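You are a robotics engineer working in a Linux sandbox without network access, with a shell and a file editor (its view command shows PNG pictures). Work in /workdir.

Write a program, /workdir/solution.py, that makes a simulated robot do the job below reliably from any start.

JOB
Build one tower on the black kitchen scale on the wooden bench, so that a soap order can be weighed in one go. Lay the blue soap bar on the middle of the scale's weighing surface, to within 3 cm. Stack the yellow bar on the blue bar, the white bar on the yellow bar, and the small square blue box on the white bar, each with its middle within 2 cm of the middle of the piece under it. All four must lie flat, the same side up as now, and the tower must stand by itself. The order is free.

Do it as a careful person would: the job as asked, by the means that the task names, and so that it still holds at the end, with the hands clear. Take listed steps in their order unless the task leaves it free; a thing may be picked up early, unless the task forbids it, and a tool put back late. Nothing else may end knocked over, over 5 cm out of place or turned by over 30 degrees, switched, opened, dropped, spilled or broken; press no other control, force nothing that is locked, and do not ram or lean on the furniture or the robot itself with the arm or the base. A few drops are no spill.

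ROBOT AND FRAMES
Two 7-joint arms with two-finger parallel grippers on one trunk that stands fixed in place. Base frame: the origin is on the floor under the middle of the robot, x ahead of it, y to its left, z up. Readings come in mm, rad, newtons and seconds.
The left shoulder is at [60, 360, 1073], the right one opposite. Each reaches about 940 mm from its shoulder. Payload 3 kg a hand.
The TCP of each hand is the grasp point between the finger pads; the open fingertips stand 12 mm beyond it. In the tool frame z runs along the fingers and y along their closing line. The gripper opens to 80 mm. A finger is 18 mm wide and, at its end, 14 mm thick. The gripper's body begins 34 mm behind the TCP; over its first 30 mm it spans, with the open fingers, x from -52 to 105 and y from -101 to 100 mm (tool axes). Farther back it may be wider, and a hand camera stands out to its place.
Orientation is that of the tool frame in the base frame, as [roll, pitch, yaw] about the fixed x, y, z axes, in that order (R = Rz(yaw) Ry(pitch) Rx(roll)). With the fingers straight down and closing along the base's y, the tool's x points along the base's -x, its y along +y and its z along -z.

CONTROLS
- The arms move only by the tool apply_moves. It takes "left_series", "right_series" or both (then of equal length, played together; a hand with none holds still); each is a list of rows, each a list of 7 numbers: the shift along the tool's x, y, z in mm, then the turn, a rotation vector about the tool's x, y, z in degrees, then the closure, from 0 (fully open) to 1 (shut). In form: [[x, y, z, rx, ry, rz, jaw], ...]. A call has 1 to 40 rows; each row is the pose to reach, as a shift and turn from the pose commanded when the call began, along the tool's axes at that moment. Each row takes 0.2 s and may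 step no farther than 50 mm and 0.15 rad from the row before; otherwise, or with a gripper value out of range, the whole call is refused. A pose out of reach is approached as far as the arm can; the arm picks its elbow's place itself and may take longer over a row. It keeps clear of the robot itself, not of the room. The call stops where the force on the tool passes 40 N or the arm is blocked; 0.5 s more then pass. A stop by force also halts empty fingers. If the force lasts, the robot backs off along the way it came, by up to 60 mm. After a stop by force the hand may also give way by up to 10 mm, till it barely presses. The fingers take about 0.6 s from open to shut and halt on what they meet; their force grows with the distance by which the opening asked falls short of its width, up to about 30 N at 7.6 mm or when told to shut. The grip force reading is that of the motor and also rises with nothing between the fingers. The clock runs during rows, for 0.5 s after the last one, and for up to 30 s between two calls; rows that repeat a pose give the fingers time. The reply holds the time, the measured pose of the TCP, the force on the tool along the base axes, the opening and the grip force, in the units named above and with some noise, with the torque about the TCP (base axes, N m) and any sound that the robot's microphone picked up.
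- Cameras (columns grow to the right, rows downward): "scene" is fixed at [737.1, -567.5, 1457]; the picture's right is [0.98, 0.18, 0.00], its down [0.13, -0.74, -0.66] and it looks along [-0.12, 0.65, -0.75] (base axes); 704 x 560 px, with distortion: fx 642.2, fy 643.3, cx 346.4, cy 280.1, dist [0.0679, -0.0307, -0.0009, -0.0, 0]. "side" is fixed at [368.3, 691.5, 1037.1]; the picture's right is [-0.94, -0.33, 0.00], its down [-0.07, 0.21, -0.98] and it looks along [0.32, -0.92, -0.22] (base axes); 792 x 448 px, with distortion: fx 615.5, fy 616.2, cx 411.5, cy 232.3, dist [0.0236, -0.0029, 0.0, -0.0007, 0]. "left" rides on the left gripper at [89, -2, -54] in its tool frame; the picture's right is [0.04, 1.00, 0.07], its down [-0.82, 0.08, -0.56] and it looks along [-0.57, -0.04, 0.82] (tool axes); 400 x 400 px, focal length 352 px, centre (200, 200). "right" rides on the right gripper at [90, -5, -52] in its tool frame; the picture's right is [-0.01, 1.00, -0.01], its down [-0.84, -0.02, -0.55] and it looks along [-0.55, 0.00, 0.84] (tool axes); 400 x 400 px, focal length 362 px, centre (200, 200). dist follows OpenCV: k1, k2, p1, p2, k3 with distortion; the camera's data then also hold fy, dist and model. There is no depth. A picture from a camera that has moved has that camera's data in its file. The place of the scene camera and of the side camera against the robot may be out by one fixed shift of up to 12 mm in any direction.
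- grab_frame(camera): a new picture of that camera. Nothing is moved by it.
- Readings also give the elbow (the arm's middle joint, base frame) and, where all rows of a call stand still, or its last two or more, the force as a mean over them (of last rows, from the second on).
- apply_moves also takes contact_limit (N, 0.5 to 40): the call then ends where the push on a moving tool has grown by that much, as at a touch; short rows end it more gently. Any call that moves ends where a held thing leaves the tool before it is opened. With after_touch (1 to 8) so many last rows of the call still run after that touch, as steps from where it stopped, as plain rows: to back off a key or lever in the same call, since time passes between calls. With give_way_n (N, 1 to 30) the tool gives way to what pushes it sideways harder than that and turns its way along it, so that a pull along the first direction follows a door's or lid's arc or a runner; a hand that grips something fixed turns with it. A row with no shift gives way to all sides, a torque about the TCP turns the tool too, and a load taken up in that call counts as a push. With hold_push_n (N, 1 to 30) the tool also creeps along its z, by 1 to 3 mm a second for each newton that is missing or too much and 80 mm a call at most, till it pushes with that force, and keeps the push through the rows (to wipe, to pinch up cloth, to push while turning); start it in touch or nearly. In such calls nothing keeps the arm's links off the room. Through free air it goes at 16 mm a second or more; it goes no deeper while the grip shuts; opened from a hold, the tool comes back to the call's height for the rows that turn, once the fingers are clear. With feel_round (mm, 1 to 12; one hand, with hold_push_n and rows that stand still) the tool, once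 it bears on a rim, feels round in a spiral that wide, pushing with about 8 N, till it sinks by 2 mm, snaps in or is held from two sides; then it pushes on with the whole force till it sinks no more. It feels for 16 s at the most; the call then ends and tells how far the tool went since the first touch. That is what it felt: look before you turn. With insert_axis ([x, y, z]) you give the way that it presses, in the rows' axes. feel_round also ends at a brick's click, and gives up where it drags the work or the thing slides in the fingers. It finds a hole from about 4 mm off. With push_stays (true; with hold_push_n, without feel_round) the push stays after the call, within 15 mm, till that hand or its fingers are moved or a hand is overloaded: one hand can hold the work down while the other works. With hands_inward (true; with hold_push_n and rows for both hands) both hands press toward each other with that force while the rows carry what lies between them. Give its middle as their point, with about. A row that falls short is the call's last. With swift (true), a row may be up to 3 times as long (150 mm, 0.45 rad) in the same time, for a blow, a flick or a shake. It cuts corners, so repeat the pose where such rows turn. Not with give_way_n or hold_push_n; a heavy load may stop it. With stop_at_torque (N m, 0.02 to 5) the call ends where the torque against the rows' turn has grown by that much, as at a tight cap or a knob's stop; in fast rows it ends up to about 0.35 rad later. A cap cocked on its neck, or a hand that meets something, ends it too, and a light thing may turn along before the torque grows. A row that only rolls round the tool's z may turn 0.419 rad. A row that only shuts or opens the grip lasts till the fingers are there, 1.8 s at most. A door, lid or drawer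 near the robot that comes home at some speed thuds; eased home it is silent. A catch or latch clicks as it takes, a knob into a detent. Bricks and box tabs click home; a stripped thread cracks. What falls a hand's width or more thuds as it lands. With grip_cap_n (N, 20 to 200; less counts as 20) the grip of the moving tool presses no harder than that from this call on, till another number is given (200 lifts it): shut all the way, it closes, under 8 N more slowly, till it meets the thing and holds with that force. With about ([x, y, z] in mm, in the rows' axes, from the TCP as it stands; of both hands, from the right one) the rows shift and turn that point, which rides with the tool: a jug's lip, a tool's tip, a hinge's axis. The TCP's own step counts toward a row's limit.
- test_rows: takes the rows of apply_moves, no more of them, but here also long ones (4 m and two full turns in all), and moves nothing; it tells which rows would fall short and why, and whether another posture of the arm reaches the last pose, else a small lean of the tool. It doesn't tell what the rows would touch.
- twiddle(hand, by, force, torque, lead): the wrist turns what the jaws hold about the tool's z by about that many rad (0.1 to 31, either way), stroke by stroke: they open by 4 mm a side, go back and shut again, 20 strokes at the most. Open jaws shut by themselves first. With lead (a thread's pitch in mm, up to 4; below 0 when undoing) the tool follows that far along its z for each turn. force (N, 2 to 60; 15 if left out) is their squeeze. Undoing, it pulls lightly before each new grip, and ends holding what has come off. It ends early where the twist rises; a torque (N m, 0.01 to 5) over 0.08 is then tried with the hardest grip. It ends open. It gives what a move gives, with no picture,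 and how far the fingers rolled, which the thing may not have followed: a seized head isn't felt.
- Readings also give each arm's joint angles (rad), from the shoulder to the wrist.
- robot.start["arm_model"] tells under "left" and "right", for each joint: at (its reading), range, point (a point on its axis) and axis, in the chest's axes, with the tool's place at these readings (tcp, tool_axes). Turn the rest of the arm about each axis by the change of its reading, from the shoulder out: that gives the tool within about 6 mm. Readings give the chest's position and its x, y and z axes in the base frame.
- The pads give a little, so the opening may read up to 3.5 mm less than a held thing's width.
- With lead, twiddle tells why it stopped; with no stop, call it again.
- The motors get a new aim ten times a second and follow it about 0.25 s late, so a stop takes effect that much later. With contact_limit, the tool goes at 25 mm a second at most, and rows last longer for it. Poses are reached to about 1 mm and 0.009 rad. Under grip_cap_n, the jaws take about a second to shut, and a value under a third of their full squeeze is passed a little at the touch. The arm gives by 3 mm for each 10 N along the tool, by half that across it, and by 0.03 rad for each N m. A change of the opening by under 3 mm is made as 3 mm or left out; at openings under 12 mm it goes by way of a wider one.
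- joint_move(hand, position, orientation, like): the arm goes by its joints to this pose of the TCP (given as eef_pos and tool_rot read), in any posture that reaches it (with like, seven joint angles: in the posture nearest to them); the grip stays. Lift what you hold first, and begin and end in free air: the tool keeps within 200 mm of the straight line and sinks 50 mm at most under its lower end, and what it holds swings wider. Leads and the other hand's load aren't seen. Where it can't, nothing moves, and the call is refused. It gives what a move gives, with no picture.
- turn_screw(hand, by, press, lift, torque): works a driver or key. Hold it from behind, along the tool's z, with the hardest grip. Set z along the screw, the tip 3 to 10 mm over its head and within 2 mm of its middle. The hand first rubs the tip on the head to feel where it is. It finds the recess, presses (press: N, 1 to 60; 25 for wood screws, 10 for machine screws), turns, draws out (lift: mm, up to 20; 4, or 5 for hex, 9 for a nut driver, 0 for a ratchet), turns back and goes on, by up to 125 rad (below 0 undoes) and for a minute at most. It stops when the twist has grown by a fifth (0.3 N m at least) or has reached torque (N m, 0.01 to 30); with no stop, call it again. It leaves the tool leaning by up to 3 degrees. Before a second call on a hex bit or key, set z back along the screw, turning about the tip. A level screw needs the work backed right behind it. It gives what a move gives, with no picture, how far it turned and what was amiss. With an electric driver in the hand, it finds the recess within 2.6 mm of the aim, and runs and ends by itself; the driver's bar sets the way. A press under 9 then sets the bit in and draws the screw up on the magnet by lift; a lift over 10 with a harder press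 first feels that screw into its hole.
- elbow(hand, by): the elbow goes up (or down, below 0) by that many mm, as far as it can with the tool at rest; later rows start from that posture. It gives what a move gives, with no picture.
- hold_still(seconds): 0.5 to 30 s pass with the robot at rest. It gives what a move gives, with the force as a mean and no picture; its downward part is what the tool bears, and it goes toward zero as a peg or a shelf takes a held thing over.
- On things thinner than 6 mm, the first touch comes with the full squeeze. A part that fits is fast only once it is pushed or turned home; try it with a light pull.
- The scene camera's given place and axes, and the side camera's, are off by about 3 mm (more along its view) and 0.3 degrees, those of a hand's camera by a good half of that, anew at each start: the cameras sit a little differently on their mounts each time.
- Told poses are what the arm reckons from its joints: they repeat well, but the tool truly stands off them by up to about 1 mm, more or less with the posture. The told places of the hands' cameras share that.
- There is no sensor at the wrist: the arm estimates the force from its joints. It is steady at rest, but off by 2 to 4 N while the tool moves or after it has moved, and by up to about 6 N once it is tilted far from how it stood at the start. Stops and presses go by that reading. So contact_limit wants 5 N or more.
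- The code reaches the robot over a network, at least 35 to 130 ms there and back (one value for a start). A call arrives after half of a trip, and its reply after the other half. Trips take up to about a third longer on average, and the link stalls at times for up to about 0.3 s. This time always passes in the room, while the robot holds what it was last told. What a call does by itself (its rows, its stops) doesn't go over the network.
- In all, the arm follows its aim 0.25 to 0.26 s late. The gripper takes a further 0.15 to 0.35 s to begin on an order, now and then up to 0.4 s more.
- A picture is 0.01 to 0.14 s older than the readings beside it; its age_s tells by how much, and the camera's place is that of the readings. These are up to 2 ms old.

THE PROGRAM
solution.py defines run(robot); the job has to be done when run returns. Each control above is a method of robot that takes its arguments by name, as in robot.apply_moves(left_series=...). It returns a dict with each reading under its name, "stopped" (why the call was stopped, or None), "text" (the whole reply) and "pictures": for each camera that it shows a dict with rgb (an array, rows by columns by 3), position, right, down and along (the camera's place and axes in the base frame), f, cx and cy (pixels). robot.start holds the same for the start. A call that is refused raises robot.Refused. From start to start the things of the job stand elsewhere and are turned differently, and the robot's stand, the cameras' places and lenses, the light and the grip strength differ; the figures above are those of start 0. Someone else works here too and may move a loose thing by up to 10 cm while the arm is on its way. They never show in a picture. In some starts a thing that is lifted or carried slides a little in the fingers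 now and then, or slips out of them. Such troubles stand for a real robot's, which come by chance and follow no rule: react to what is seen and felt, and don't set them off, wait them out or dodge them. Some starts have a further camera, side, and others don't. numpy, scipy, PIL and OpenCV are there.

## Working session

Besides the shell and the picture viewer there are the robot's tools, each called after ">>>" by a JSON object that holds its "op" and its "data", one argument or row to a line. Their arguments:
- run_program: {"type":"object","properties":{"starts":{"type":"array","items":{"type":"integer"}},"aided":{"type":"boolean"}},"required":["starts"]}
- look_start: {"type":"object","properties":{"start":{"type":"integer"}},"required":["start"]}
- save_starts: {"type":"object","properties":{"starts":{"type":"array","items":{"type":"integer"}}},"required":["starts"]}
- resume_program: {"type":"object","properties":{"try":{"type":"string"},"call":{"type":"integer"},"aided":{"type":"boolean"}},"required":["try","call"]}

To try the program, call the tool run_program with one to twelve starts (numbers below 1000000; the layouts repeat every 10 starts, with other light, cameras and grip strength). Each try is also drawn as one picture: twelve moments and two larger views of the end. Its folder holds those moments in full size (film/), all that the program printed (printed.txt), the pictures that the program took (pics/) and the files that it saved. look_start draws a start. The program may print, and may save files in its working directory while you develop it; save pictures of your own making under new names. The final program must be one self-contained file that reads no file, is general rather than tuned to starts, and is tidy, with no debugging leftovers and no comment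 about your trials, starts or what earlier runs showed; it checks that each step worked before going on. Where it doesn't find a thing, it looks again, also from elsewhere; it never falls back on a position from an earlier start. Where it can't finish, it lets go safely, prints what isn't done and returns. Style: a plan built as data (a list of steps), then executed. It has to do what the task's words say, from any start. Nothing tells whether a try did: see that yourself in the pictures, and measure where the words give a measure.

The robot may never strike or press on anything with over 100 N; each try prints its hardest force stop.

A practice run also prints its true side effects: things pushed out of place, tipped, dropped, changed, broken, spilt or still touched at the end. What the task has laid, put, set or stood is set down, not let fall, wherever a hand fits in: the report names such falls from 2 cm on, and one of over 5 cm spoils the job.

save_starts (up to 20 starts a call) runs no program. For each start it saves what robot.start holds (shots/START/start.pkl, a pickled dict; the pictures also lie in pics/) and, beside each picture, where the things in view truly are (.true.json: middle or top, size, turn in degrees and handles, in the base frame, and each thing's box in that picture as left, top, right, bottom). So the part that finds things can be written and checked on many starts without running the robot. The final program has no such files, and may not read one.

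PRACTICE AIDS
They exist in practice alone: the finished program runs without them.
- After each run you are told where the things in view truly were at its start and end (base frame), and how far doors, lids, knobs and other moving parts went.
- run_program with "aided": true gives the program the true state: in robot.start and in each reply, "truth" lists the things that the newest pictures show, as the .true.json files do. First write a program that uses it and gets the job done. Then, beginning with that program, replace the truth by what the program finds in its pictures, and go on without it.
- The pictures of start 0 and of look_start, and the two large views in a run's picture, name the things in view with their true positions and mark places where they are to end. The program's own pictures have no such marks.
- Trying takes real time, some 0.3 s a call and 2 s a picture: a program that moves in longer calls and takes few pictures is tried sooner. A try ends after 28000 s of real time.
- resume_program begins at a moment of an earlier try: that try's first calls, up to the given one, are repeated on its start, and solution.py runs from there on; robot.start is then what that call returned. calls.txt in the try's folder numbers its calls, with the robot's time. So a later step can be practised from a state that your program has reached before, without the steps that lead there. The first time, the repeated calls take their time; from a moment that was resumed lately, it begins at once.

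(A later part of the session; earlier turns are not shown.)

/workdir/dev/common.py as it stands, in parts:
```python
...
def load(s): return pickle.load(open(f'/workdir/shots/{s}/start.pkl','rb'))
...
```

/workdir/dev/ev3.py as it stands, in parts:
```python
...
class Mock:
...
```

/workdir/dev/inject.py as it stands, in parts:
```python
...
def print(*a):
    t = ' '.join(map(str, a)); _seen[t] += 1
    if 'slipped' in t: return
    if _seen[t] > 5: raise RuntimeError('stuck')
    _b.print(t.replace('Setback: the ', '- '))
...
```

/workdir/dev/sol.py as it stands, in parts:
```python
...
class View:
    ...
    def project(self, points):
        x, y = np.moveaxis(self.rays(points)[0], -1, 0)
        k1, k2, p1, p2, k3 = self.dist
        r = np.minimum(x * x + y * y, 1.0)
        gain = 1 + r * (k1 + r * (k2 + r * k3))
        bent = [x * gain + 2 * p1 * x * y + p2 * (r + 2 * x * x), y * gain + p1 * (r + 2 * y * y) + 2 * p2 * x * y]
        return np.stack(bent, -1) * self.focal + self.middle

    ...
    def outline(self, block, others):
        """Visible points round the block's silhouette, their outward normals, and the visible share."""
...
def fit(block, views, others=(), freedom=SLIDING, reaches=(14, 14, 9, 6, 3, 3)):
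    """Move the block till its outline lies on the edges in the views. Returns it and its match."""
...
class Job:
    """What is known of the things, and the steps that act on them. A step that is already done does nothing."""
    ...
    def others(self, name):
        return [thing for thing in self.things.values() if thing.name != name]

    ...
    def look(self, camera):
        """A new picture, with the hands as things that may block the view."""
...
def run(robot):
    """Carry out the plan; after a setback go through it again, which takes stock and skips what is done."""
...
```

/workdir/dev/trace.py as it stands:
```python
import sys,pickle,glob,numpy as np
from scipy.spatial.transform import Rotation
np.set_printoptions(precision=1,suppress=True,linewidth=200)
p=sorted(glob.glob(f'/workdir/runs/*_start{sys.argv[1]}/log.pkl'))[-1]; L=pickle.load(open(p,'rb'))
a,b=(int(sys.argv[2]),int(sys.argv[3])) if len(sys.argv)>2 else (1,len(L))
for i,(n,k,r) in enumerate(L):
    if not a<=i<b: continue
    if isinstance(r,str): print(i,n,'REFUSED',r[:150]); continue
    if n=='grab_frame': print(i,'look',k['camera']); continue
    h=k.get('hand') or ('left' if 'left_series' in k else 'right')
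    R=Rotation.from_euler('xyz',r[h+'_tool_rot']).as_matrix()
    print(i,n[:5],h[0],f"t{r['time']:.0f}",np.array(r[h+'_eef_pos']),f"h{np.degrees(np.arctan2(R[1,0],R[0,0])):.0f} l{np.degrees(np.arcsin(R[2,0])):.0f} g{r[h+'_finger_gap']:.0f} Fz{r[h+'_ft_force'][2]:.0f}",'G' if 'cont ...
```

```bash
cd /workdir && cat dev/ev3.py dev/ev9.py dev/slips.py
```

```text
from common import *
import time,sys
from sol import *
np.set_printoptions(precision=2,suppress=True,linewidth=170)
def blk(n,t): return Block(n,np.array(KINDS[n].size,float),np.array(t['centre'],float),turn('z',wrap(t['yaw']+(90 if n=='scale' else 0),180)))
class Mock:
    class Refused(Exception): pass
    def __init__(s,start): s.start=start
    def grab_frame(s,camera): return {'pictures':{camera:s.pic}}
def draw(pic,v,blocks,name,text):
    im=pic['rgb'][...,::-1].copy(); m=cv2.cvtColor((v.maps[name]*255).astype(np.uint8),cv2.COLOR_GRAY2BGR)
    for b,c in blocks:
        for p in v.project(v.outline(b,())[0]): cv2.circle(im,tuple(np.round(p).astype(int)),1,c,-1)
    if im.shape[1]>400:
        c=np.clip(v.project(blocks[0][0].centre).astype(int),100,[604,460]); im,m=[a[c[1]-100:c[1]+100,c[0]-100:c[0]+100] for a in(im,m)]
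    im=np.hstack([cv2.resize(a,(250,250)) for a in(im,m)]); cv2.putText(im,text,(3,12),0,.45,(0,255,0)); return im
def sheet(ims,n=4,f='z.png'):
    while len(ims)%n: ims.append(ims[0]*0)
    cv2.imwrite('/workdir/dev/'+f,np.vstack([np.hstack(ims[i:i+n]) for i in range(0,len(ims),n)]))
if __name__=='__main__':
  E=[];t0=time.time()
  for d in dataset():
    if d['cam']!='scene' or d['tag'] not in('start','park'): continue
    m=Mock(load(0)); m.pic=d['pic']; j=Job(m); j.body.state=d['state']; v=j.look('scene'); j.find_missing(v)
    B={n:blk(n,d['W'][n]) for n in KINDS}
    if 'scale' not in j.things: print(d['run'],'no scale'); continue
    sh=B['scale'].centre-j.things['scale'].centre
    e=[np.linalg.norm(j.things[n].centre+sh-B[n].centre) if n in j.things else 999 for n in list(KINDS)[1:]]
    E.append([*sh,*e])
    if max(e)>9 or np.abs(sh).max()>22 or abs(wrap(j.things['scale'].yaw-B['scale'].yaw))>3: print(d['run'],sh,np.array(e),wrap(j.things['scale'].yaw-B['scale'].yaw))
  print(len(E),np.percentile(E,[0,50,90,100],axis=0),time.time()-t0)
# perception of fallen pieces in logged aided pictures
from ev3 import *
import glob
for p in sorted(glob.glob(f'/workdir/runs/{sys.argv[1]}*/log.pkl')):
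    L=pickle.load(open(p,'rb')); t=truth(int(p.split('start')[1].split('/')[0])%10); state=L[0][2]; seen=set()
    for i,(n,k,r) in enumerate(L):
        if isinstance(r,str): continue
        if n!='grab_frame': state=r; continue
        T=r['truth']; T=T['things'] if isinstance(T,dict) else T
        bars=[b for b in T if 'soap' in b['name']]
        if k['camera']=='scene' and len(bars)==3: W=dict(zip(['blue','yellow','white'],bars)); W['scale']=([b for b in T if b['name']=='kitchen scale']+[t['scale']])[0]; W['box']=([b for b in T if 'blue box' in b['name']]+[t['box']])[0]
        if i<8: continue
        for name,b in W.items():
            key=(name,tuple(b['centre']),k['camera'],tuple(np.round(np.array(state['right_eef_pos']+state['left_eef_pos'])/20)))
            if b['tilt']>2 and k['camera']!='side' and key not in seen and any(x['centre']==b['centre'] for x in T if 'centre' in x):
                seen.add(key); m=Mock(L[0][2]); m.pic=r['pictures'][k['camera']]; j=Job(m); j.body.state=state
                j.things={q:blk(q,W[q]) for q in W if q!=name}; sc=j.things['scale']; j.bench=Block('bench',np.array([430.,900,20]),np.array([*sc.centre[:2],sc.foot-10]),sc.rot)
                try: v=j.look(k['camera'])
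                except Setback: continue
                if k['camera']=='scene': j.scene_shift=sc.centre-fit(sc,[v],j.others('scale'),FLOATING,(30,25,18,12,6,3))[0].centre; v=j.look('scene')
                t0=time.time(); f,ra=j.find(name,v)
                print(p.split('/')[-2],i,k['camera'],name,'tilt',b['tilt'],'->',f and (f.centre-b['centre'],'side' if f.on_side else '',round(np.degrees(np.arccos(min(1,f.rot[2,2])))),round(wrap(f.yaw-b['yaw'],180))),round(ra,2),f'{time.time()-t0:.1f}s')
import pickle,glob,sys,numpy as np
np.set_printoptions(precision=0,suppress=True,linewidth=200)
for p in sorted(glob.glob('/workdir/runs/*/log.pkl')):
    if int(p.split('/')[-2][:3])<int(sys.argv[1]): continue
    L=pickle.load(open(p,'rb')); g=None
    for i,(n,k,r) in enumerate(L):
        if n!='apply_moves' or isinstance(r,str): continue
        h='left' if 'left_series' in k else 'right'
        if 'grip_cap_n' in k: g=r
        if 'left the tool' in (r['stopped'] or ''):
            print(p.split('/')[-2],i,h,'w',round(g[h+'_finger_gap']),'from',np.array(g[h+'_eef_pos']),'moved',np.subtract(r[h+'_eef_pos'],g[h+'_eef_pos']),'gap',r[h+'_finger_gap'],'F',r[h+'_gripper_force'],g[h+'_gripper_force'])
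```

>>> {"op": "run_program", "data": {
  "starts": [200,201,202,203,204,205,206,207,208,209]
}}

```text
start 200: the program ran to its end; ended at 191 s after 106 calls; force stops 0; side effects: none; picture: runs/017_start200/film.png
truly, at the start (base frame, mm): laundry soap bar middle [729.0, -247.0, 768.0], turned -176.0 degrees; kitchen scale pan top [808.0, -29.0, 768.0], turned -86.0 degrees; laundry soap bar middle [629.0, 121.0, 768.0], turned -176.0 degrees; laundry soap bar middle [853.0, -227.0, 768.0], turned -146.0 degrees; laundry blue box middle [641.0, 218.0, 760.0], turned -149.0 degrees; kitchen scale middle [790.0, -30.0, 759.0], turned -86.0 degrees; kitchen scale tare button middle [708.0, -91.0, 769.0], slid to -0.0 (shut 0.0, open 2.0)
truly, at the end (base frame, mm): laundry soap bar middle [808.0, -27.0, 786.0], turned -176.0 degrees; kitchen scale pan top [808.0, -29.0, 768.0], turned -86.0 degrees; laundry soap bar middle [808.0, -26.0, 822.0], turned -176.0 degrees; laundry soap bar middle [806.0, -28.0, 858.0], turned -176.0 degrees; laundry blue box middle [806.0, -26.0, 886.0], turned -176.0 degrees
truly, parts that move: kitchen scale tare button slides from 0 (shut) to 2 (open) mm: -0 at the start, -0 to -0 on the way, -0 at the end
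The blue bar lies 2 mm from its place on the kitchen scale.
The yellow bar lies 2 mm from its place on the blue bar.
The white bar lies 1 mm from its place on the yellow bar.
The blue box lies 1 mm from its place on the white bar.
cpu 9 calls 107

start 201: the program ran to its end; ended at 181 s after 106 calls; force stops 1, the hardest at 40 N; side effects: none; picture: runs/017_start201/film.png
truly, at the start (base frame, mm): laundry soap bar middle [636.0, -212.0, 776.0], turned 178.0 degrees; kitchen scale pan top [785.0, -50.0, 776.0], turned -92.0 degrees; laundry soap bar middle [678.0, 147.0, 776.0], turned 178.0 degrees; laundry soap bar middle [794.0, -240.0, 776.0], turned -152.0 degrees; laundry blue box middle [583.0, 231.0, 768.0], turned 125.0 degrees; kitchen scale tare button middle [679.0, -101.0, 777.0], slid to -0.0 (shut 0.0, open 2.0); kitchen scale middle [767.0, -49.0, 767.0], turned -92.0 degrees
truly, at the end (base frame, mm): laundry soap bar middle [787.0, -51.0, 794.0], turned 178.0 degrees; kitchen scale pan top [785.0, -50.0, 776.0], turned -92.0 degrees; laundry soap bar middle [785.0, -52.0, 830.0], turned 178.0 degrees; laundry soap bar middle [786.0, -54.0, 866.0], turned 178.0 degrees; laundry blue box middle [784.0, -56.0, 894.0], turned 88.0 degrees; kitchen scale tare button middle [679.0, -101.0, 777.0], slid to -0.0 (shut 0.0, open 2.0)
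truly, parts that move: kitchen scale tare button slides from 0 (shut) to 2 (open) mm: -0 at the start, -0 to -0 on the way, -0 at the end
The blue bar lies 1 mm from its place on the kitchen scale.
The yellow bar lies 1 mm from its place on the blue bar.
The white bar lies 2 mm from its place on the yellow bar.
The blue box lies 2 mm from its place on the white bar.
cpu 8 calls 107

start 202: the program ran to its end; ended at 254 s after 147 calls; force stops 0; side effects: none; picture: runs/017_start202/film.png
truly, at the start (base frame, mm): laundry soap bar middle [603.0, -227.0, 761.0], turned -178.0 degrees; kitchen scale pan top [774.0, -71.0, 761.0], turned -88.0 degrees; laundry soap bar middle [712.0, 121.0, 761.0], turned -178.0 degrees; laundry soap bar middle [871.0, -220.0, 761.0], turned -148.0 degrees; laundry blue box middle [606.0, 194.0, 753.0], turned -154.0 degrees; kitchen scale tare button middle [671.0, -129.0, 762.0], slid to -0.0 (shut 0.0, open 2.0); kitchen scale middle [756.0, -71.0, 752.0], turned -88.0 degrees
truly, at the end (base frame, mm): laundry soap bar middle [776.0, -70.0, 779.0], turned -178.0 degrees; kitchen scale pan top [774.0, -71.0, 761.0], turned -88.0 degrees; laundry soap bar middle [775.0, -71.0, 815.0], turned -178.0 degrees; laundry soap bar middle [776.0, -72.0, 851.0], turned -178.0 degrees; laundry blue box middle [774.0, -73.0, 879.0], turned -179.0 degrees; kitchen scale tare button middle [671.0, -129.0, 762.0], slid to -0.0 (shut 0.0, open 2.0)
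truly, parts that move: kitchen scale tare button slides from 0 (shut) to 2 (open) mm: -0 at the start, -0 to -0 on the way, -0 at the end
Setback: the piece slipped out of the fingers.
Setback: the piece slipped out of the fingers.
Setback: the white bar is not where it was expected.
The blue bar lies 0 mm from its place on the kitchen scale.
The yellow bar lies 2 mm from its place on the blue bar.
The white bar lies 1 mm from its place on the yellow bar.
The blue box lies 1 mm from its place on the white bar.
cpu 9 calls 148

start 203: the program ran to its end; ended at 194 s after 116 calls; force stops 0; side effects: none; picture: runs/017_start203/film.png
truly, at the start (base frame, mm): laundry soap bar middle [654.0, -164.0, 769.0], turned -176.0 degrees; kitchen scale pan top [810.0, 8.0, 769.0], turned -86.0 degrees; laundry soap bar middle [660.0, 177.0, 769.0], turned -176.0 degrees; laundry soap bar middle [864.0, -151.0, 769.0], turned -146.0 degrees; laundry blue box middle [582.0, 329.0, 761.0], turned 123.0 degrees; kitchen scale tare button middle [711.0, -55.0, 770.0], slid to -0.0 (shut 0.0, open 2.0); kitchen scale middle [792.0, 6.0, 760.0], turned -86.0 degrees
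truly, at the end (base frame, mm): laundry soap bar middle [809.0, 7.0, 787.0], turned -176.0 degrees; kitchen scale pan top [810.0, 8.0, 769.0], turned -86.0 degrees; laundry soap bar middle [810.0, 8.0, 823.0], turned -176.0 degrees; laundry soap bar middle [808.0, 7.0, 859.0], turned -176.0 degrees; laundry blue box middle [808.0, 8.0, 887.0], turned 94.0 degrees
truly, parts that move: kitchen scale tare button slides from 0 (shut) to 2 (open) mm: -0 at the start, -0 to -0 on the way, -0 at the end
Setback: the yellow bar is not where it was expected.
The blue bar lies 2 mm from its place on the kitchen scale.
The yellow bar lies 2 mm from its place on the blue bar.
The white bar lies 2 mm from its place on the yellow bar.
The blue box lies 1 mm from its place on the white bar.
cpu 9 calls 117

start 204: the program ran to its end; ended at 212 s after 123 calls; force stops 0; side effects: none; picture: runs/017_start204/film.png
truly, at the start (base frame, mm): laundry soap bar middle [709.0, -333.0, 770.0], turned 176.0 degrees; kitchen scale pan top [795.0, -139.0, 770.0], turned -94.0 degrees; laundry soap bar middle [659.0, 40.0, 770.0], turned 176.0 degrees; laundry soap bar middle [850.0, -297.0, 770.0], turned -154.0 degrees; laundry blue box middle [606.0, 123.0, 762.0], turned 174.0 degrees; kitchen scale tare button middle [687.0, -187.0, 771.0], slid to -0.0 (shut 0.0, open 2.0); kitchen scale middle [777.0, -138.0, 761.0], turned -94.0 degrees
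truly, at the end (base frame, mm): laundry soap bar middle [797.0, -136.0, 788.0], turned 176.0 degrees; kitchen scale pan top [795.0, -139.0, 770.0], turned -94.0 degrees; laundry soap bar middle [796.0, -135.0, 824.0], turned 177.0 degrees; laundry soap bar middle [794.0, -132.0, 860.0], turned 177.0 degrees; laundry blue box middle [793.0, -131.0, 888.0], turned 178.0 degrees; kitchen scale tare button middle [687.0, -187.0, 771.0], slid to -0.0 (shut 0.0, open 2.0)
truly, parts that move: kitchen scale tare button slides from 0 (shut) to 2 (open) mm: -0 at the start, -0 to -0 on the way, -0 at the end; laundry light switch turns from -8 (shut) to 8 (open) degrees: 8 at the start, 8 to 8 on the way, 8 at the end
Setback: the blue bar is not where it was expected.
Setback: the blue bar is not where it was expected.
The blue bar lies 2 mm from its place on the kitchen scale.
The yellow bar lies 2 mm from its place on the blue bar.
The white bar lies 3 mm from its place on the yellow bar.
The blue box lies 2 mm from its place on the white bar.
cpu 14 calls 124

start 205: the program ran to its end; ended at 186 s after 105 calls; force stops 0; side effects: none; picture: runs/017_start205/film.png
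truly, at the start (base frame, mm): laundry soap bar middle [684.0, -254.0, 768.0], turned -179.0 degrees; kitchen scale pan top [800.0, -45.0, 768.0], turned -89.0 degrees; laundry soap bar middle [685.0, 148.0, 768.0], turned -179.0 degrees; laundry soap bar middle [848.0, -238.0, 768.0], turned -149.0 degrees; laundry blue box middle [668.0, 236.0, 760.0], turned 78.0 degrees; kitchen scale tare button middle [697.0, -101.0, 769.0], slid to -0.0 (shut 0.0, open 2.0); kitchen scale middle [782.0, -45.0, 759.0], turned -89.0 degrees
truly, at the end (base frame, mm): laundry soap bar middle [802.0, -47.0, 786.0], turned -179.0 degrees; kitchen scale pan top [800.0, -45.0, 768.0], turned -89.0 degrees; laundry soap bar middle [802.0, -47.0, 822.0], turned -179.0 degrees; laundry soap bar middle [801.0, -51.0, 858.0], turned -178.0 degrees; laundry blue box middle [801.0, -52.0, 886.0], turned 92.0 degrees
truly, parts that move: kitchen scale tare button slides from 0 (shut) to 2 (open) mm: -0 at the start, -0 to -0 on the way, -0 at the end
The blue bar lies 2 mm from its place on the kitchen scale.
The yellow bar lies 3 mm from its place on the blue bar.
The white bar lies 2 mm from its place on the yellow bar.
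The blue box lies 4 mm from its place on the white bar.
cpu 9 calls 106

start 206: the program ran to its end; ended at 259 s after 155 calls; force stops 0; side effects: none; picture: runs/017_start206/film.png
truly, at the start (base frame, mm): laundry soap bar middle [631.0, -278.0, 762.0], turned 177.0 degrees; kitchen scale pan top [761.0, -86.0, 762.0], turned -93.0 degrees; laundry soap bar middle [598.0, 84.0, 762.0], turned 177.0 degrees; laundry soap bar middle [811.0, -276.0, 762.0], turned -153.0 degrees; laundry blue box middle [581.0, 193.0, 754.0], turned -45.0 degrees; kitchen scale tare button middle [654.0, -135.0, 763.0], slid to -0.0 (shut 0.0, open 2.0); kitchen scale middle [743.0, -85.0, 753.0], turned -93.0 degrees
truly, at the end (base frame, mm): laundry soap bar middle [762.0, -87.0, 780.0], turned 177.0 degrees; kitchen scale pan top [761.0, -86.0, 762.0], turned -93.0 degrees; laundry soap bar middle [761.0, -87.0, 816.0], turned 176.0 degrees; laundry soap bar middle [760.0, -88.0, 852.0], turned 176.0 degrees; laundry blue box middle [753.0, -89.0, 880.0], turned -94.0 degrees; kitchen scale tare button middle [654.0, -135.0, 763.0], slid to -0.0 (shut 0.0, open 2.0)
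truly, parts that move: kitchen scale tare button slides from 0 (shut) to 2 (open) mm: -0 at the start, -0 to -0 on the way, -0 at the end; laundry light switch turns from -8 (shut) to 8 (open) degrees: 8 at the start, 8 to 8 on the way, 8 at the end
Setback: the piece slipped out of the fingers.
Setback: the piece slipped out of the fingers.
Setback: the piece slipped out of the fingers.
The blue bar lies 2 mm from its place on the kitchen scale.
The yellow bar lies 1 mm from its place on the blue bar.
The white bar lies 1 mm from its place on the yellow bar.
The blue box lies 2 mm from its place on the white bar.
cpu 14 calls 156

start 207: the program ran to its end; ended at 186 s after 107 calls; force stops 0; side effects: none; picture: runs/017_start207/film.png
truly, at the start (base frame, mm): laundry soap bar middle [569.0, -178.0, 773.0], turned -179.0 degrees; kitchen scale pan top [760.0, -26.0, 773.0], turned -89.0 degrees; laundry soap bar middle [619.0, 151.0, 773.0], turned -179.0 degrees; laundry soap bar middle [824.0, -218.0, 773.0], turned -149.0 degrees; laundry blue box middle [647.0, 233.0, 765.0], turned 93.0 degrees; kitchen scale tare button middle [658.0, -83.0, 774.0], slid to -0.0 (shut 0.0, open 2.0); kitchen scale middle [742.0, -26.0, 764.0], turned -89.0 degrees
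truly, at the end (base frame, mm): laundry soap bar middle [762.0, -24.0, 791.0], turned -179.0 degrees; kitchen scale pan top [760.0, -26.0, 773.0], turned -89.0 degrees; laundry soap bar middle [759.0, -23.0, 827.0], turned -179.0 degrees; laundry soap bar middle [760.0, -25.0, 863.0], turned -179.0 degrees; laundry blue box middle [756.0, -22.0, 891.0], turned 91.0 degrees; kitchen scale tare button middle [658.0, -83.0, 774.0], slid to -0.0 (shut 0.0, open 2.0)
truly, parts that move: kitchen scale tare button slides from 0 (shut) to 2 (open) mm: -0 at the start, -0 to -0 on the way, -0 at the end; laundry light switch turns from -8 (shut) to 8 (open) degrees: 8 at the start, 8 to 8 on the way, 8 at the end
The blue bar lies 1 mm from its place on the kitchen scale.
The yellow bar lies 2 mm from its place on the blue bar.
The white bar lies 2 mm from its place on the yellow bar.
The blue box lies 2 mm from its place on the white bar.
cpu 7 calls 108

start 208: the program ran to its end; ended at 306 s after 176 calls; force stops 0; side effects: none; picture: runs/017_start208/film.png
truly, at the start (base frame, mm): laundry soap bar middle [768.0, -198.0, 759.0], turned -177.0 degrees; kitchen scale pan top [791.0, 20.0, 759.0], turned -87.0 degrees; laundry soap bar middle [644.0, 193.0, 759.0], turned -177.0 degrees; laundry soap bar middle [886.0, -151.0, 759.0], turned -147.0 degrees; laundry blue box middle [574.0, 290.0, 751.0], turned -91.0 degrees; kitchen scale tare button middle [690.0, -40.0, 760.0], slid to -0.0 (shut 0.0, open 2.0); kitchen scale middle [773.0, 20.0, 750.0], turned -87.0 degrees
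truly, at the end (base frame, mm): laundry soap bar middle [795.0, 18.0, 777.0], turned -176.0 degrees; kitchen scale pan top [791.0, 20.0, 759.0], turned -87.0 degrees; laundry soap bar middle [793.0, 20.0, 813.0], turned -176.0 degrees; laundry soap bar middle [794.0, 18.0, 849.0], turned -176.0 degrees; laundry blue box middle [793.0, 19.0, 877.0], turned -86.0 degrees
truly, parts that move: kitchen scale tare button slides from 0 (shut) to 2 (open) mm: -0 at the start, -0 to -0 on the way, -0 at the end; laundry light switch turns from -8 (shut) to 8 (open) degrees: 8 at the start, 8 to 8 on the way, 8 at the end
Setback: the piece slipped out of the fingers.
Setback: the piece slipped out of the fingers.
Setback: the blue box is not where it was expected.
Setback: the piece slipped out of the fingers.
Setback: the piece slipped out of the fingers.
The blue bar lies 1 mm from its place on the kitchen scale.
The yellow bar lies 2 mm from its place on the blue bar.
The white bar lies 1 mm from its place on the yellow bar.
The blue box lies 1 mm from its place on the white bar.
cpu 19 calls 177

start 209: the program ran to its end; ended at 177 s after 106 calls; force stops 0; side effects: none; picture: runs/017_start209/film.png
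truly, at the start (base frame, mm): laundry soap bar middle [572.0, -151.0, 773.0], turned -179.0 degrees; kitchen scale pan top [761.0, -22.0, 773.0], turned -89.0 degrees; laundry soap bar middle [640.0, 156.0, 773.0], turned -179.0 degrees; laundry soap bar middle [829.0, -178.0, 773.0], turned -149.0 degrees; laundry blue box middle [561.0, 278.0, 765.0], turned 144.0 degrees; kitchen scale middle [743.0, -22.0, 764.0], turned -89.0 degrees; kitchen scale tare button middle [658.0, -79.0, 774.0], slid to -0.0 (shut 0.0, open 2.0)
truly, at the end (base frame, mm): laundry soap bar middle [761.0, -18.0, 791.0], turned -179.0 degrees; kitchen scale pan top [761.0, -22.0, 773.0], turned -89.0 degrees; laundry soap bar middle [757.0, -14.0, 827.0], turned -179.0 degrees; laundry soap bar middle [759.0, -14.0, 863.0], turned -179.0 degrees; laundry blue box middle [755.0, -12.0, 891.0], turned 92.0 degrees; kitchen scale tare button middle [658.0, -79.0, 774.0], slid to -0.0 (shut 0.0, open 2.0)
truly, parts that move: kitchen scale tare button slides from 0 (shut) to 2 (open) mm: -0 at the start, -0 to -0 on the way, -0 at the end
The blue bar lies 4 mm from its place on the kitchen scale.
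The yellow bar lies 1 mm from its place on the blue bar.
The white bar lies 3 mm from its place on the yellow bar.
The blue box lies 2 mm from its place on the white bar.
cpu 7 calls 107
```

```bash
cd /workdir/dev && python3 trace.py 201 | grep -n -i -B3 -A3 "force\|40" | grep -v "^--" | cut -c1-170 | head -50; python3 - <<'E'
import pickle
L=pickle.load(open('/workdir/runs/017_start201/log.pkl','rb'))
for i,(n,k,r) in enumerate(L):
    if isinstance(r,dict) and r.get('stopped'): print(i,r['stopped'][:200])
E
python3 slips.py 17
```

```text
9-9 apply r t28 [736.6 -39.  927.8] h-0 l20 g80 Fz3   
10-10 look right
11-11 apply r t30 [788.6 -49.9 813.7] h0 l20 g80 Fz-0   
12:12 apply r t36 [788.4 -50.3 790.3] h-0 l20 g80 Fz-0 G  stopped in row 25 (right hand): the force on the tool passed
13:13 apply r t37 [788.2 -50.2 790.3] h0 l20 g80 Fz-1 G  stopped in row 5 (right hand): the force on the tool changed
14-14 apply r t39 [764.8 -50.1 854.5] h-0 l20 g80 Fz-2   
15-15 apply r t42 [ 449.3 -391.6 1021.6] h0 l-0 g80 Fz1   
16-16 joint r t44 [ 449.2 -391.6 1022.5] h-7 l0 g80 Fz1  [-0.1 -0.4  0.   2.6 -0.   0.9 -3.1] 
17-17 joint r t45 [ 448.8 -391.5 1022.1] h-7 l0 g80 Fz1  [ 0.4 -0.5 -0.5  2.6 -0.3  0.9 -2.9] 
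18-18 apply r t46 [ 448.9 -391.5 1022.2] h-7 l0 g80 Fz1   
19:19 apply r t49 [ 575.7 -213.5  940.2] h-2 l20 g80 Fz2   
20-20 look right
21-21 apply r t50 [ 613.9 -211.8  836.8] h-2 l20 g80 Fz2   
22-22 look right
28-28 look scene
29-29 apply r t61 [784.2 -50.2 835.3] h-2 l20 g55 Fz-3   
30-30 apply r t64 [784.6 -50.5 804.4] h-2 l20 g55 Fz-1 G  
31:31 apply r t67 [785.1 -50.1 797.9] h-2 l20 g55 Fz0 G  stopped in row 9 (right hand): the force on the tool changed
32:32 apply r t68 [784.4 -49.7 797.7] h-2 l20 g55 Fz-1 G  stopped in row 5 (right hand): the force on the tool changed
33-33 apply r t70 [784.4 -49.8 797.7] h-2 l20 g80 Fz-1   
34-34 apply r t72 [746.5 -48.6 901.3] h-2 l20 g80 Fz0   
35-35 look right
37-37 joint r t77 [ 448.8 -391.5 1021.9] h-7 l0 g80 Fz1  [-0.1 -0.4 -0.   2.6  0.   0.9 -3.1] 
38-38 look scene
39-39 joint l t79 [ 449.4  390.9 1021.8] h7 l0 g80 Fz-0  [ 0.4 -0.5 -0.5  2.6 -0.3  0.9 -2.9] 
40:40 apply l t80 [ 449.3  390.9 1021.8] h7 l0 g80 Fz-0   
41:41 apply l t83 [617.2 144.6 940.6] h-3 l20 g80 Fz1   
42-42 look left
43-43 apply l t84 [657.9 146.2 836.1] h-2 l20 g80 Fz0   
44-44 look left
49-49 apply l t95 [784.8 -51.4 853.6] h-2 l20 g55 Fz-2   
50-50 look scene
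51-51 apply l t96 [784.3 -51.7 855. ] h-2 l20 g55 Fz-2   
52:52 apply l t97 [784.9 -52.1 840.2] h-2 l20 g55 Fz-2 G  
53:53 apply l t100 [784.2 -52.1 833.7] h-2 l20 g55 Fz0 G  stopped in row 9 (left hand): the force on the tool changed 
54:54 apply l t101 [784.4 -51.9 833.7] h-2 l20 g55 Fz-0 G  stopped in row 4 (left hand): the force on the tool changed 
55-55 apply l t102 [784.4 -52.  833.7] h-2 l20 g80 Fz-0   
56-56 apply l t105 [746.8 -50.7 936.6] h-2 l20 g80 Fz-1   
57-57 look left
60-60 look scene
61-61 joint r t112 [ 449.1 -391.4 1022. ] h-7 l0 g80 Fz3  [-0.5 -0.5  0.4  2.6  0.2  0.9 -3.3] 
62-62 apply r t113 [ 449.  -391.4 1022.1] h-7 l0 g80 Fz2   
63:63 apply r t116 [ 741.7 -272.3  940.7] h28 l20 g80 Fz-1   
64-64 look right
65-65 apply r t118 [ 775.3 -251.2  836. ] h28 l20 g80 Fz1   
66-66 look right
67-67 apply r t118 [ 778.3 -248.8  827.3] h28 l20 g80 Fz2   
68:68 apply r t122 [ 793.8 -240.8  779.7] h28 l20 g80 Fz-0 G  
69:69 apply r t124 [ 793.6 -240.7  779.8] h28 l20 g55 Fz0   
70-70 apply r t126 [ 793. -242.  890.] h28 l20 g55 Fz-2   
12 stopped in row 25 (right hand): the force on the tool passed its limit at 40 N (the readings are from after the stop); the commanded pose is now the measured one
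13 stopped in row 5 (right hand): the force on the tool changed by as much as was asked; the commanded pose now lies on the row's line, as far along as the tool got
31 stopped in row 9 (right hand): the force on the tool changed by as much as was asked; the commanded pose now lies on the row's line, as far along as the tool got
32 stopped in row 5 (right hand): the force on the tool changed by as much as was asked; the commanded pose now lies on the row's line, as far along as the tool got
53 stopped in row 9 (left hand): the force on the tool changed by as much as was asked; the commanded pose now lies on the row's line, as far along as the tool got
54 stopped in row 4 (left hand): the force on the tool changed by as much as was asked; the commanded pose now lies on the row's line, as far along as the tool got
75 stopped in row 8 (right hand): the force on the tool changed by as much as was asked; the commanded pose now lies on the row's line, as far along as the tool got
76 stopped in row 4 (right hand): the force on the tool changed by as much as was asked; the commanded pose now lies on the row's line, as far along as the tool got
97 stopped in row 10 (left hand): the force on the tool changed by as much as was asked; the commanded pose now lies on the row's line, as far along as the tool got
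98 stopped in row 4 (left hand): the force on the tool changed by as much as was asked; the commanded pose now lies on the row's line, as far along as the tool got
017_start202 49 left w 55 from [711. 121. 766.] moved [ 23. -72.  74.] gap 0.0 F 0.1 30.5
017_start202 64 left w 55 from [729.  80. 765.] moved [ 0. -0. 72.] gap 0.0 F 0.0 30.2
017_start206 48 left w 55 from [601.  84. 766.] moved [ 1.  0. 56.] gap 19.1 F 0.1 40.7
017_start206 63 left w 55 from [601.  82. 765.] moved [ 0.  0. 62.] gap 42.6 F 0.0 40.2
017_start206 122 left w 44 from [585. 194. 762.] moved [  65. -105.  145.] gap 31.6 F 0.0 16.9
017_start208 27 right w 55 from [ 768. -196.  765.] moved [ 17. 135.  56.] gap 0.0 F 5.0 25.4
017_start208 64 left w 55 from [646. 193. 764.] moved [ 72. -85.  74.] gap 0.0 F 0.1 25.8
017_start208 132 left w 44 from [577. 289. 761.] moved [ 122. -153.  146.] gap 30.2 F 0.1 17.3
017_start208 147 left w 44 from [680. 158. 761.] moved [ 0.  1. 67.] gap 37.4 F 0.1 16.9
```

```bash
cd /workdir/dev && python3 trace.py 204 10 50 | cut -c1-140; python3 trace.py 206 125 160 | cut -c1-140
```

```text
10 look right
11 apply r t28 [ 798.5 -136.4  806.8] h-0 l20 g80 Fz-5   
12 apply r t34 [ 799.  -135.9  784.2] h-0 l20 g80 Fz-2 G  stopped in row 27 (right hand): the force on the tool change
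13 apply r t36 [ 798.9 -135.7  784.3] h-0 l20 g80 Fz-2 G  stopped in row 5 (right hand): the force on the tool changed
14 apply r t38 [ 767.3 -136.5  871.6] h-0 l20 g80 Fz-3   
15 apply r t41 [ 451.7 -391.8 1021.9] h0 l0 g80 Fz-3   
16 joint r t44 [ 449.9 -391.7 1022.1] h-7 l0 g80 Fz-3  [-0.1 -0.4 -0.   2.6 -0.   0.9 -3.1] 
17 joint r t45 [ 449.6 -391.4 1021.8] h-7 l0 g80 Fz-3  [-0.3 -0.4  0.2  2.6  0.1  0.9 -3.2] 
18 apply r t46 [ 449.7 -391.3 1021.8] h-7 l0 g80 Fz-3   
19 apply r t48 [ 653.7 -327.2  933.2] h-1 l19 g80 Fz-3   
20 look right
21 apply r t50 [ 688.  -328.7  830.7] h-4 l20 g80 Fz-2   
22 look right
23 apply r t52 [ 675.4 -328.7  866.6] h-4 l20 g80 Fz-3   
24 apply r t54 [ 448.5 -390.3 1020.6] h-4 l0 g80 Fz-3   
25 joint r t55 [ 449.1 -391.7 1022.1] h-7 l0 g80 Fz-4  [-0.1 -0.4  0.   2.6  0.   0.9 -3.1] 
26 look scene
27 look scene
28 joint r t62 [ 449.2 -391.2 1021.6] h-7 l0 g80 Fz-3  [-0.5 -0.5  0.4  2.6  0.2  0.9 -3.3] 
29 apply r t63 [ 449.2 -391.3 1021.5] h-7 l0 g61 Fz-3   
30 apply r t66 [ 726.6 -374.6  962.3] h-5 l-20 g61 Fz-0   
31 look right
32 apply r t68 [ 449.  -392.4 1020.6] h-5 l0 g61 Fz-3   
33 joint r t70 [ 449.1 -391.5 1022.4] h-7 l-0 g61 Fz-2  [-0.1 -0.4  0.   2.6  0.   0.9 -3.1] 
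34 look scene
35 joint r t72 [ 449.2 -391.5 1022.5] h-7 l-0 g61 Fz-3  [-0.3 -0.4  0.2  2.6  0.1  0.9 -3.2] 
36 apply r t73 [ 449.2 -391.4 1022.2] h-7 l-0 g80 Fz-3   
37 apply r t75 [ 619.5 -374.1  938. ] h-5 l15 g80 Fz-2   
38 look right
39 apply r t77 [ 649.1 -375.8  832.5] h-4 l15 g80 Fz-3   
40 look right
41 apply r t78 [ 651.7 -377.4  821.7] h-5 l15 g80 Fz-2   
42 apply r t81 [ 664.6 -377.3  774.1] h-5 l15 g80 Fz-3 G  
43 apply r t83 [ 664.6 -377.6  774.2] h-5 l15 g55 Fz-1   
44 apply r t85 [ 664.  -377.7  829.5] h-5 l15 g55 Fz-5   
45 apply r t88 [ 794.4 -135.5  830.6] h-4 l15 g55 Fz-3   
46 look scene
47 apply r t89 [ 795.2 -136.2  831.3] h-4 l15 g55 Fz-5   
48 apply r t92 [ 795.9 -136.3  798.7] h-4 l15 g55 Fz-5 G  
49 apply r t94 [ 796.1 -136.2  792. ] h-4 l15 g55 Fz-2 G  stopped in row 8 (right hand): the force on the tool changed
125 apply l t216 [ 448.   391.6 1022.2] h27 l0 g0 Fz-1   
126 joint l t218 [ 449.6  391.2 1021.8] h7 l0 g0 Fz-1  [-0.1 -0.4 -0.   2.6 -0.   0.9 -3.1] 
127 apply r t218 [ 449.2 -391.5 1022.4] h-3 l0 g80 Fz1   
128 apply r t219 [ 449.5 -390.8 1020.9] h-3 l0 g80 Fz1   
129 look scene
130 joint l t222 [ 449.3  390.7 1021.4] h7 l0 g0 Fz1  [ 0.6 -0.5 -0.7  2.6 -0.4  1.  -2.8] 
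131 apply l t224 [ 449.3  390.8 1021.7] h7 l0 g70 Fz1   
132 apply l t227 [567.2  74.5 916. ] h33 l25 g70 Fz-1   
133 look left
134 apply l t228 [611.4 101.8 816. ] h34 l25 g70 Fz1   
135 look left
136 apply l t229 [615.8 106.3 807.6] h33 l25 g70 Fz1   
137 apply l t232 [633.6 117.7 761.7] h34 l25 g70 Fz-1 G  
138 apply l t235 [633.4 117.3 761.6] h34 l25 g44 Fz-2   
139 apply l t238 [633.1 118.1 907.4] h34 l25 g44 Fz-2   
140 apply l t241 [756.9 -89.7 908.5] h-4 l25 g44 Fz-2   
141 look scene
142 apply l t242 [756.8 -89.2 908.2] h-4 l25 g44 Fz-2   
143 apply l t244 [755.9 -89.1 893.6] h-4 l25 g44 Fz-1 G  
144 apply l t245 [755.9 -88.9 892.1] h-4 l25 g44 Fz1 G  stopped in row 5 (left hand): the force on the tool changed 
145 apply l t247 [756.1 -88.8 892.1] h-4 l25 g44 Fz2 G  stopped in row 5 (left hand): the force on the tool changed 
146 apply l t248 [756.1 -88.8 892. ] h-4 l25 g70 Fz2   
147 apply l t251 [710.5 -85.9 991.7] h-4 l25 g70 Fz-0   
148 look left
149 apply l t254 [ 447.   390.8 1020.9] h-4 l0 g70 Fz0   
150 joint l t255 [ 449.3  390.8 1021.9] h7 l0 g70 Fz0  [-0.1 -0.4 -0.   2.6 -0.   0.9 -3.1] 
151 apply r t256 [ 449.1 -390.6 1021.1] h-3 l0 g80 Fz1   
152 look scene
153 hold_ r t258 [ 449.1 -390.6 1021.1] h-3 l0 g80 Fz1   
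154 apply r t259 [ 449.9 -391.2 1022.3] h-3 l0 g80 Fz-0   
155 look scene
```

```bash
cd /workdir/dev && cat > replay.py <<'E'
import sys,pickle,glob,numpy as np
from ev3 import *
import sol
class End(Exception): pass
class Replay:
    class Refused(Exception): pass
    def __init__(s,start,upto=None):
        p=sorted(glob.glob(f'/workdir/runs/*{start}/log.pkl' if '_' in str(start) else f'/workdir/runs/*_start{start}/log.pkl'))[-1]; s.L=pickle.load(open(p,'rb')); s.start=s.L[0][2]; s.i=0; s.upto=upto or len(s.L)-1
    def __getattr__(s,n):
        def f(**k):
            if s.i>=s.upto: raise End()
            s.i+=1; m,kk,r=s.L[s.i]
            if m!=n: raise End(f'diverged at {s.i}: {m} vs {n}')
            if isinstance(r,str): raise s.Refused(r)
            key=[q for q in k if 'series' in q]
            if key and key[0] in kk and k[key[0]][-1][6]==1 and kk[key[0]][-1][6]==0:
                s.i+=1; r=dict(s.L[s.i][2],stopped='dropped')
                while s.L[s.i+1][0]=='grab_frame': s.i+=1
            return r
        return f
def show(t): return t and f"{t.name}{np.round(t.centre).astype(int)} y{t.yaw:.0f} t{np.degrees(np.arccos(min(1,t.rot[2,2]))):.0f}{' SIDE' if t.on_side else ''}"
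def replay(start,upto=None,talk=False):
    r=Replay(start,upto); J=[]; init=sol.Job.__init__; loc=sol.Job.locate; fnd=sol.Job.find
    def grab(self,robot): init(self,robot); J.append(self)
    def locate(self,name,hand,within):
        k=self.things[name]
        try: return loc(self,name,hand,within)
        except sol.Setback:
            T=r.L[r.i][2].get('truth',[]); T=T['things'] if isinstance(T,dict) else T
            print(r.i,'locate',show(k),'->',show(self.things.get(name)),[(*map(int,t['centre']),int(t['tilt'])) for t in T if 'soap' in t['name'] or 'blue box' in t['name']]); raise
    def find(self,name,view,*a):
        f=fnd(self,name,view,*a); print(r.i,'  find',name,show(f[0]),round(f[1],2)); return f
    sol.Job.__init__=grab
    if talk: sol.Job.locate=locate; sol.Job.find=find
    try: sol.run(r)
    except End as e: print('end',r.i,e)
    sol.Job.__init__=init; sol.Job.locate=loc; sol.Job.find=fnd
    return J[0],r
if __name__=='__main__':
    j,r=replay(sys.argv[1],int(sys.argv[2]) if len(sys.argv)>2 else None,True)
    for n,t in j.things.items(): print(show(t),t.size)
E
python3 replay.py 204 60; echo; python3 replay.py 016_start8; echo; python3 replay.py 016_start2 | tail -32
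```

```text
5   find blue blue[ 696 -304  794] y-2 t0 1.0
5   find yellow yellow[647  57 794] y175 t0 0.99
5   find white white[ 832 -269  794] y25 t0 1.0
5   find box box[596 141 786] y-10 t0 0.94
22   find blue blue[ 668 -369  779] y-5 t0 SIDE 0.51
22 locate blue[ 708 -331  770] y-4 t0 -> blue[ 668 -369  779] y-5 t0 SIDE []
Setback: the blue bar is not where it was expected.
31   find blue blue[ 663 -378  770] y-4 t0 0.98
31 locate blue[ 668 -369  779] y-5 t0 SIDE -> blue[ 663 -378  770] y-4 t0 []
Setback: the blue bar is not where it was expected.
end 60 
scale[ 777 -135  761] y-4 t0 [218.9  169.17  18.  ]
white[ 850 -294  770] y25 t0 [100.  55.  36.]
box[613 116 762] y-10 t0 [45. 45. 20.]
blue[ 795 -135  788] y-3 t0 [99.41 54.8  36.  ]
yellow[658  41 770] y176 t0 [99.58 54.72 36.  ]

5   find blue blue[ 758 -197  729] y3 t0 0.96
5   find yellow yellow[629 211 729] y-177 t0 0.96
5   find white white[ 885 -146  729] y33 t0 0.63
5   find box box[558 310 721] y-5 t0 0.91
38   find blue blue[777  22 778] y-177 t0 0.68
Setback: the piece slipped out of the fingers.
55   find blue blue[782  22 778] y-178 t0 0.56
55   find yellow yellow[713  85 778] y-177 t0 0.74
Setback: the piece slipped out of the fingers.
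91   find white white[ 883 -157  760] y-147 t0 0.69
Setback: the piece slipped out of the fingers.
108   find white white[808 -47 795] y14 t30 SIDE 0.62
Setback: the piece slipped out of the fingers.
149   find blue blue[782  17 787] y17 t0 SIDE 0.54
155   find blue blue[794  20 778] y18 t0 0.84
155 locate blue[782  17 787] y-163 t0 SIDE -> blue[794  20 778] y18 t0 [(794, 19, 777, 0), (663, -165, 759, 0), (832, -37, 777, 0), (574, 290, 751, 0)]
Setback: the blue bar is not where it was expected.
175   find blue blue[753 103 778] y20 t0 0.8
180   find white white[831 -36 778] y9 t0 0.9
180 locate white[823 -49 795] y-169 t30 SIDE -> white[831 -36 778] y9 t0 [(765, 101, 777, 0), (663, -165, 759, 0), (832, -37, 777, 0), (574, 290, 751, 0)]
Setback: the white bar is not where it was expected.
183   find white white[825 -61 787] y-172 t0 SIDE 0.51
188   find white white[830 -38 778] y9 t0 0.9
188 locate white[825 -61 787] y-172 t0 SIDE -> white[830 -38 778] y9 t0 [(765, 101, 777, 0), (663, -165, 759, 0), (832, -37, 777, 0), (574, 290, 751, 0)]
Setback: the white bar is not where it was expected.
191   find white white[825 -61 787] y-172 t0 SIDE 0.51
196   find white white[830 -38 778] y9 t0 0.9
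196 locate white[825 -61 787] y-172 t0 SIDE -> white[830 -38 778] y9 t0 [(765, 101, 777, 0), (663, -165, 759, 0), (832, -37, 777, 0), (574, 290, 751, 0)]
Setback: the white bar is not where it was expected.
199   find white white[825 -61 787] y-171 t0 SIDE 0.52
204   find white white[830 -38 778] y9 t0 0.89
204 locate white[825 -61 787] y-171 t0 SIDE -> white[830 -38 778] y9 t0 [(765, 101, 777, 0), (663, -165, 759, 0), (832, -37, 777, 0), (574, 290, 751, 0)]
Setback: the white bar is not where it was expected.
207   find white white[825 -61 787] y-171 t0 SIDE 0.53
212   find white white[830 -37 778] y9 t0 0.9
212 locate white[825 -61 787] y-171 t0 SIDE -> white[830 -37 778] y9 t0 [(765, 101, 777, 0), (663, -165, 759, 0), (832, -37, 777, 0), (574, 290, 751, 0)]
Setback: the white bar is not where it was expected.
237   find white white[627 201 760] y3 t0 0.78
Setback: the white bar had to be moved aside first.
308 locate box[556 298 752] y-5 t0 -> box[575 291 752] y-1 t0 [(792, 22, 777, 0), (791, 23, 813, 0), (789, 22, 849, 0), (574, 290, 751, 0)]
Setback: the blue box is not where it was expected.
316 locate box[552 299 752] y3 t0 -> box[574 291 752] y-1 t0 [(792, 22, 777, 0), (791, 23, 813, 0), (789, 22, 849, 0), (574, 290, 751, 0)]
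Setback: the blue box is not where it was expected.
324 locate box[552 298 752] y3 t0 -> box[574 289 752] y-2 t0 [(792, 22, 777, 0), (791, 23, 813, 0), (789, 22, 849, 0), (574, 290, 751, 0)]
Setback: the blue box is not where it was expected.
332 locate box[552 298 752] y2 t0 -> box[574 291 752] y-1 t0 [(792, 22, 777, 0), (791, 23, 813, 0), (789, 22, 849, 0), (574, 290, 751, 0)]
Setback: the blue box is not where it was expected.
340 locate box[552 299 752] y2 t0 -> box[573 290 752] y-2 t0 [(792, 22, 777, 0), (791, 23, 813, 0), (789, 22, 849, 0), (574, 290, 751, 0)]
Setback: the blue box is not where it was expected.
348 locate box[552 298 752] y3 t0 -> box[573 290 752] y-1 t0 [(792, 22, 777, 0), (791, 23, 813, 0), (789, 22, 849, 0), (574, 290, 751, 0)]
Setback: the blue box is not where it was expected.
end 348 
scale[774  21 751] y3 t0 [219.81 169.34  18.  ]
blue[791  23 778] y3 t0 [101.18  55.89  36.  ]
yellow[790  23 814] y-178 t0 [100.29  55.3   36.  ]
white[789  23 850] y2 t0 [100.55  55.68  36.  ]
box[573 290 752] y-1 t0 [46.6  46.06 20.  ]

Setback: the white bar had the wrong side up.
Setback: the piece slipped out of the fingers.
201   find box box[602 193 753] y22 t0 0.96
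Setback: the piece slipped out of the fingers.
218   find box box[695  38 765] y35 t26 0.5
222 locate box[695  38 765] y35 t26 -> box[694  48 757] y48 t9 [(773, -65, 779, 0), (769, -63, 815, 0), (767, -63, 851, 0), (697, 49, 753, 0)]
Setback: the blue box is not where it was expected.
232   find box box[697  48 753] y49 t0 0.96
232 locate box[696  51 759] y49 t16 -> box[697  48 753] y49 t0 [(773, -65, 779, 0), (769, -63, 815, 0), (767, -63, 851, 0), (697, 49, 753, 0)]
Setback: the blue box is not where it was expected.
Setback: the piece slipped out of the fingers.
253   find box None 0.0
256   find box box[713  22 769] y-19 t42 0.66
262   find box box[715  25 766] y-18 t32 0.83
262 locate box[713  22 769] y-19 t42 -> box[715  25 766] y-18 t32 [(773, -65, 779, 0), (769, -63, 815, 0), (767, -63, 851, 0), (716, 24, 766, 29)]
Setback: the blue box is not where it was expected.
272   find box None 0.0
272 locate box[717  24 769] y-14 t36 -> None [(773, -65, 779, 0), (769, -63, 815, 0), (767, -63, 851, 0), (716, 24, 766, 29)]
Setback: the blue box is not where it was expected.
276   find box None 0.0
279   find box box[713  22 769] y62 t42 0.68
285   find box box[716  24 767] y72 t28 0.85
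285 locate box[713  22 769] y62 t42 -> box[716  24 767] y72 t28 [(773, -65, 779, 0), (769, -63, 815, 0), (767, -63, 851, 0), (716, 24, 766, 29)]
Setback: the blue box is not where it was expected.
293 locate box[716  24 767] y72 t28 -> box[714  25 766] y68 t34 [(773, -65, 779, 0), (769, -63, 815, 0), (767, -63, 851, 0), (716, 24, 766, 29)]
Setback: the blue box is not where it was expected.
end 293 
scale[756 -71 752] y2 t0 [218.2  166.13  18.  ]
blue[771 -71 779] y1 t0 [98.04 54.07 36.  ]
yellow[768 -65 815] y7 t0 [97.56 54.29 36.  ]
white[763 -65 851] y7 t0 [104.36  54.08  36.  ]
box[714  25 766] y68 t34 [45. 45. 20.]
```

```bash
cd /workdir/dev && cat > t1.py <<'E'
from replay import *
ims=[]
for upto,name in ((38,'blue'),(183,'white'),(311,'box')):
    j,r=replay('016_start8',upto-1)
    n,k,rr=r.L[upto]; print(n,k)
    m=Mock(r.start); m.pic=rr['pictures']['scene']; j.robot=m; v=j.look('scene')
    t=j.things[name]; near,ma=sol.fit(t,[v],j.others(name),reaches=(9,6,3,3)); print(show(t),show(near),ma)
    im=m.pic['rgb'][...,::-1].copy(); c=v.project(t.centre).astype(int); S=4
    mp=cv2.cvtColor((v.maps[name]*255).astype(np.uint8),cv2.COLOR_GRAY2BGR)
    a,b=[cv2.resize(x[c[1]-45:c[1]+45,c[0]-55:c[0]+55],None,fx=S,fy=S,interpolation=cv2.INTER_CUBIC) for x in (im,mp)]
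    for p in v.project(v.outline(t,())[0]): cv2.circle(b,tuple(np.round((p-c+(55.5,45.5))*S).astype(int)),1,(0,255,0),-1)
    ims.append(np.vstack([a,b]))
cv2.imwrite('z.png',np.hstack(ims))
E
python3 t1.py | grep -v Setback
```

```text
end 37 
grab_frame {'camera': 'scene'}
blue[790  22 778] y3 t0 blue[781  22 778] y1 t0 0.43333333333333335
end 182 
grab_frame {'camera': 'scene'}
white[831 -36 778] y9 t0 white[823 -40 778] y8 t0 0.36666666666666664
end 310 
joint_move {'hand': 'left', 'position': [449.22993125130904, 391.2064743160793, 1021.904801149901], 'like': [-0.08, -0.42, 0.0, 2.64, 0.0, 0.92, -3.1], 'orientation': [3.141490968905221, -0.0015013640547958396, 0.12142574318627708]}Traceback (most recent call last):
  File "/workdir/dev/t1.py", line 6, in <module>
    m=Mock(r.start); m.pic=rr['pictures']['scene']; j.robot=m; v=j.look('scene')
                           ~~^^^^^^^^^^^^
KeyError: 'pictures'
```

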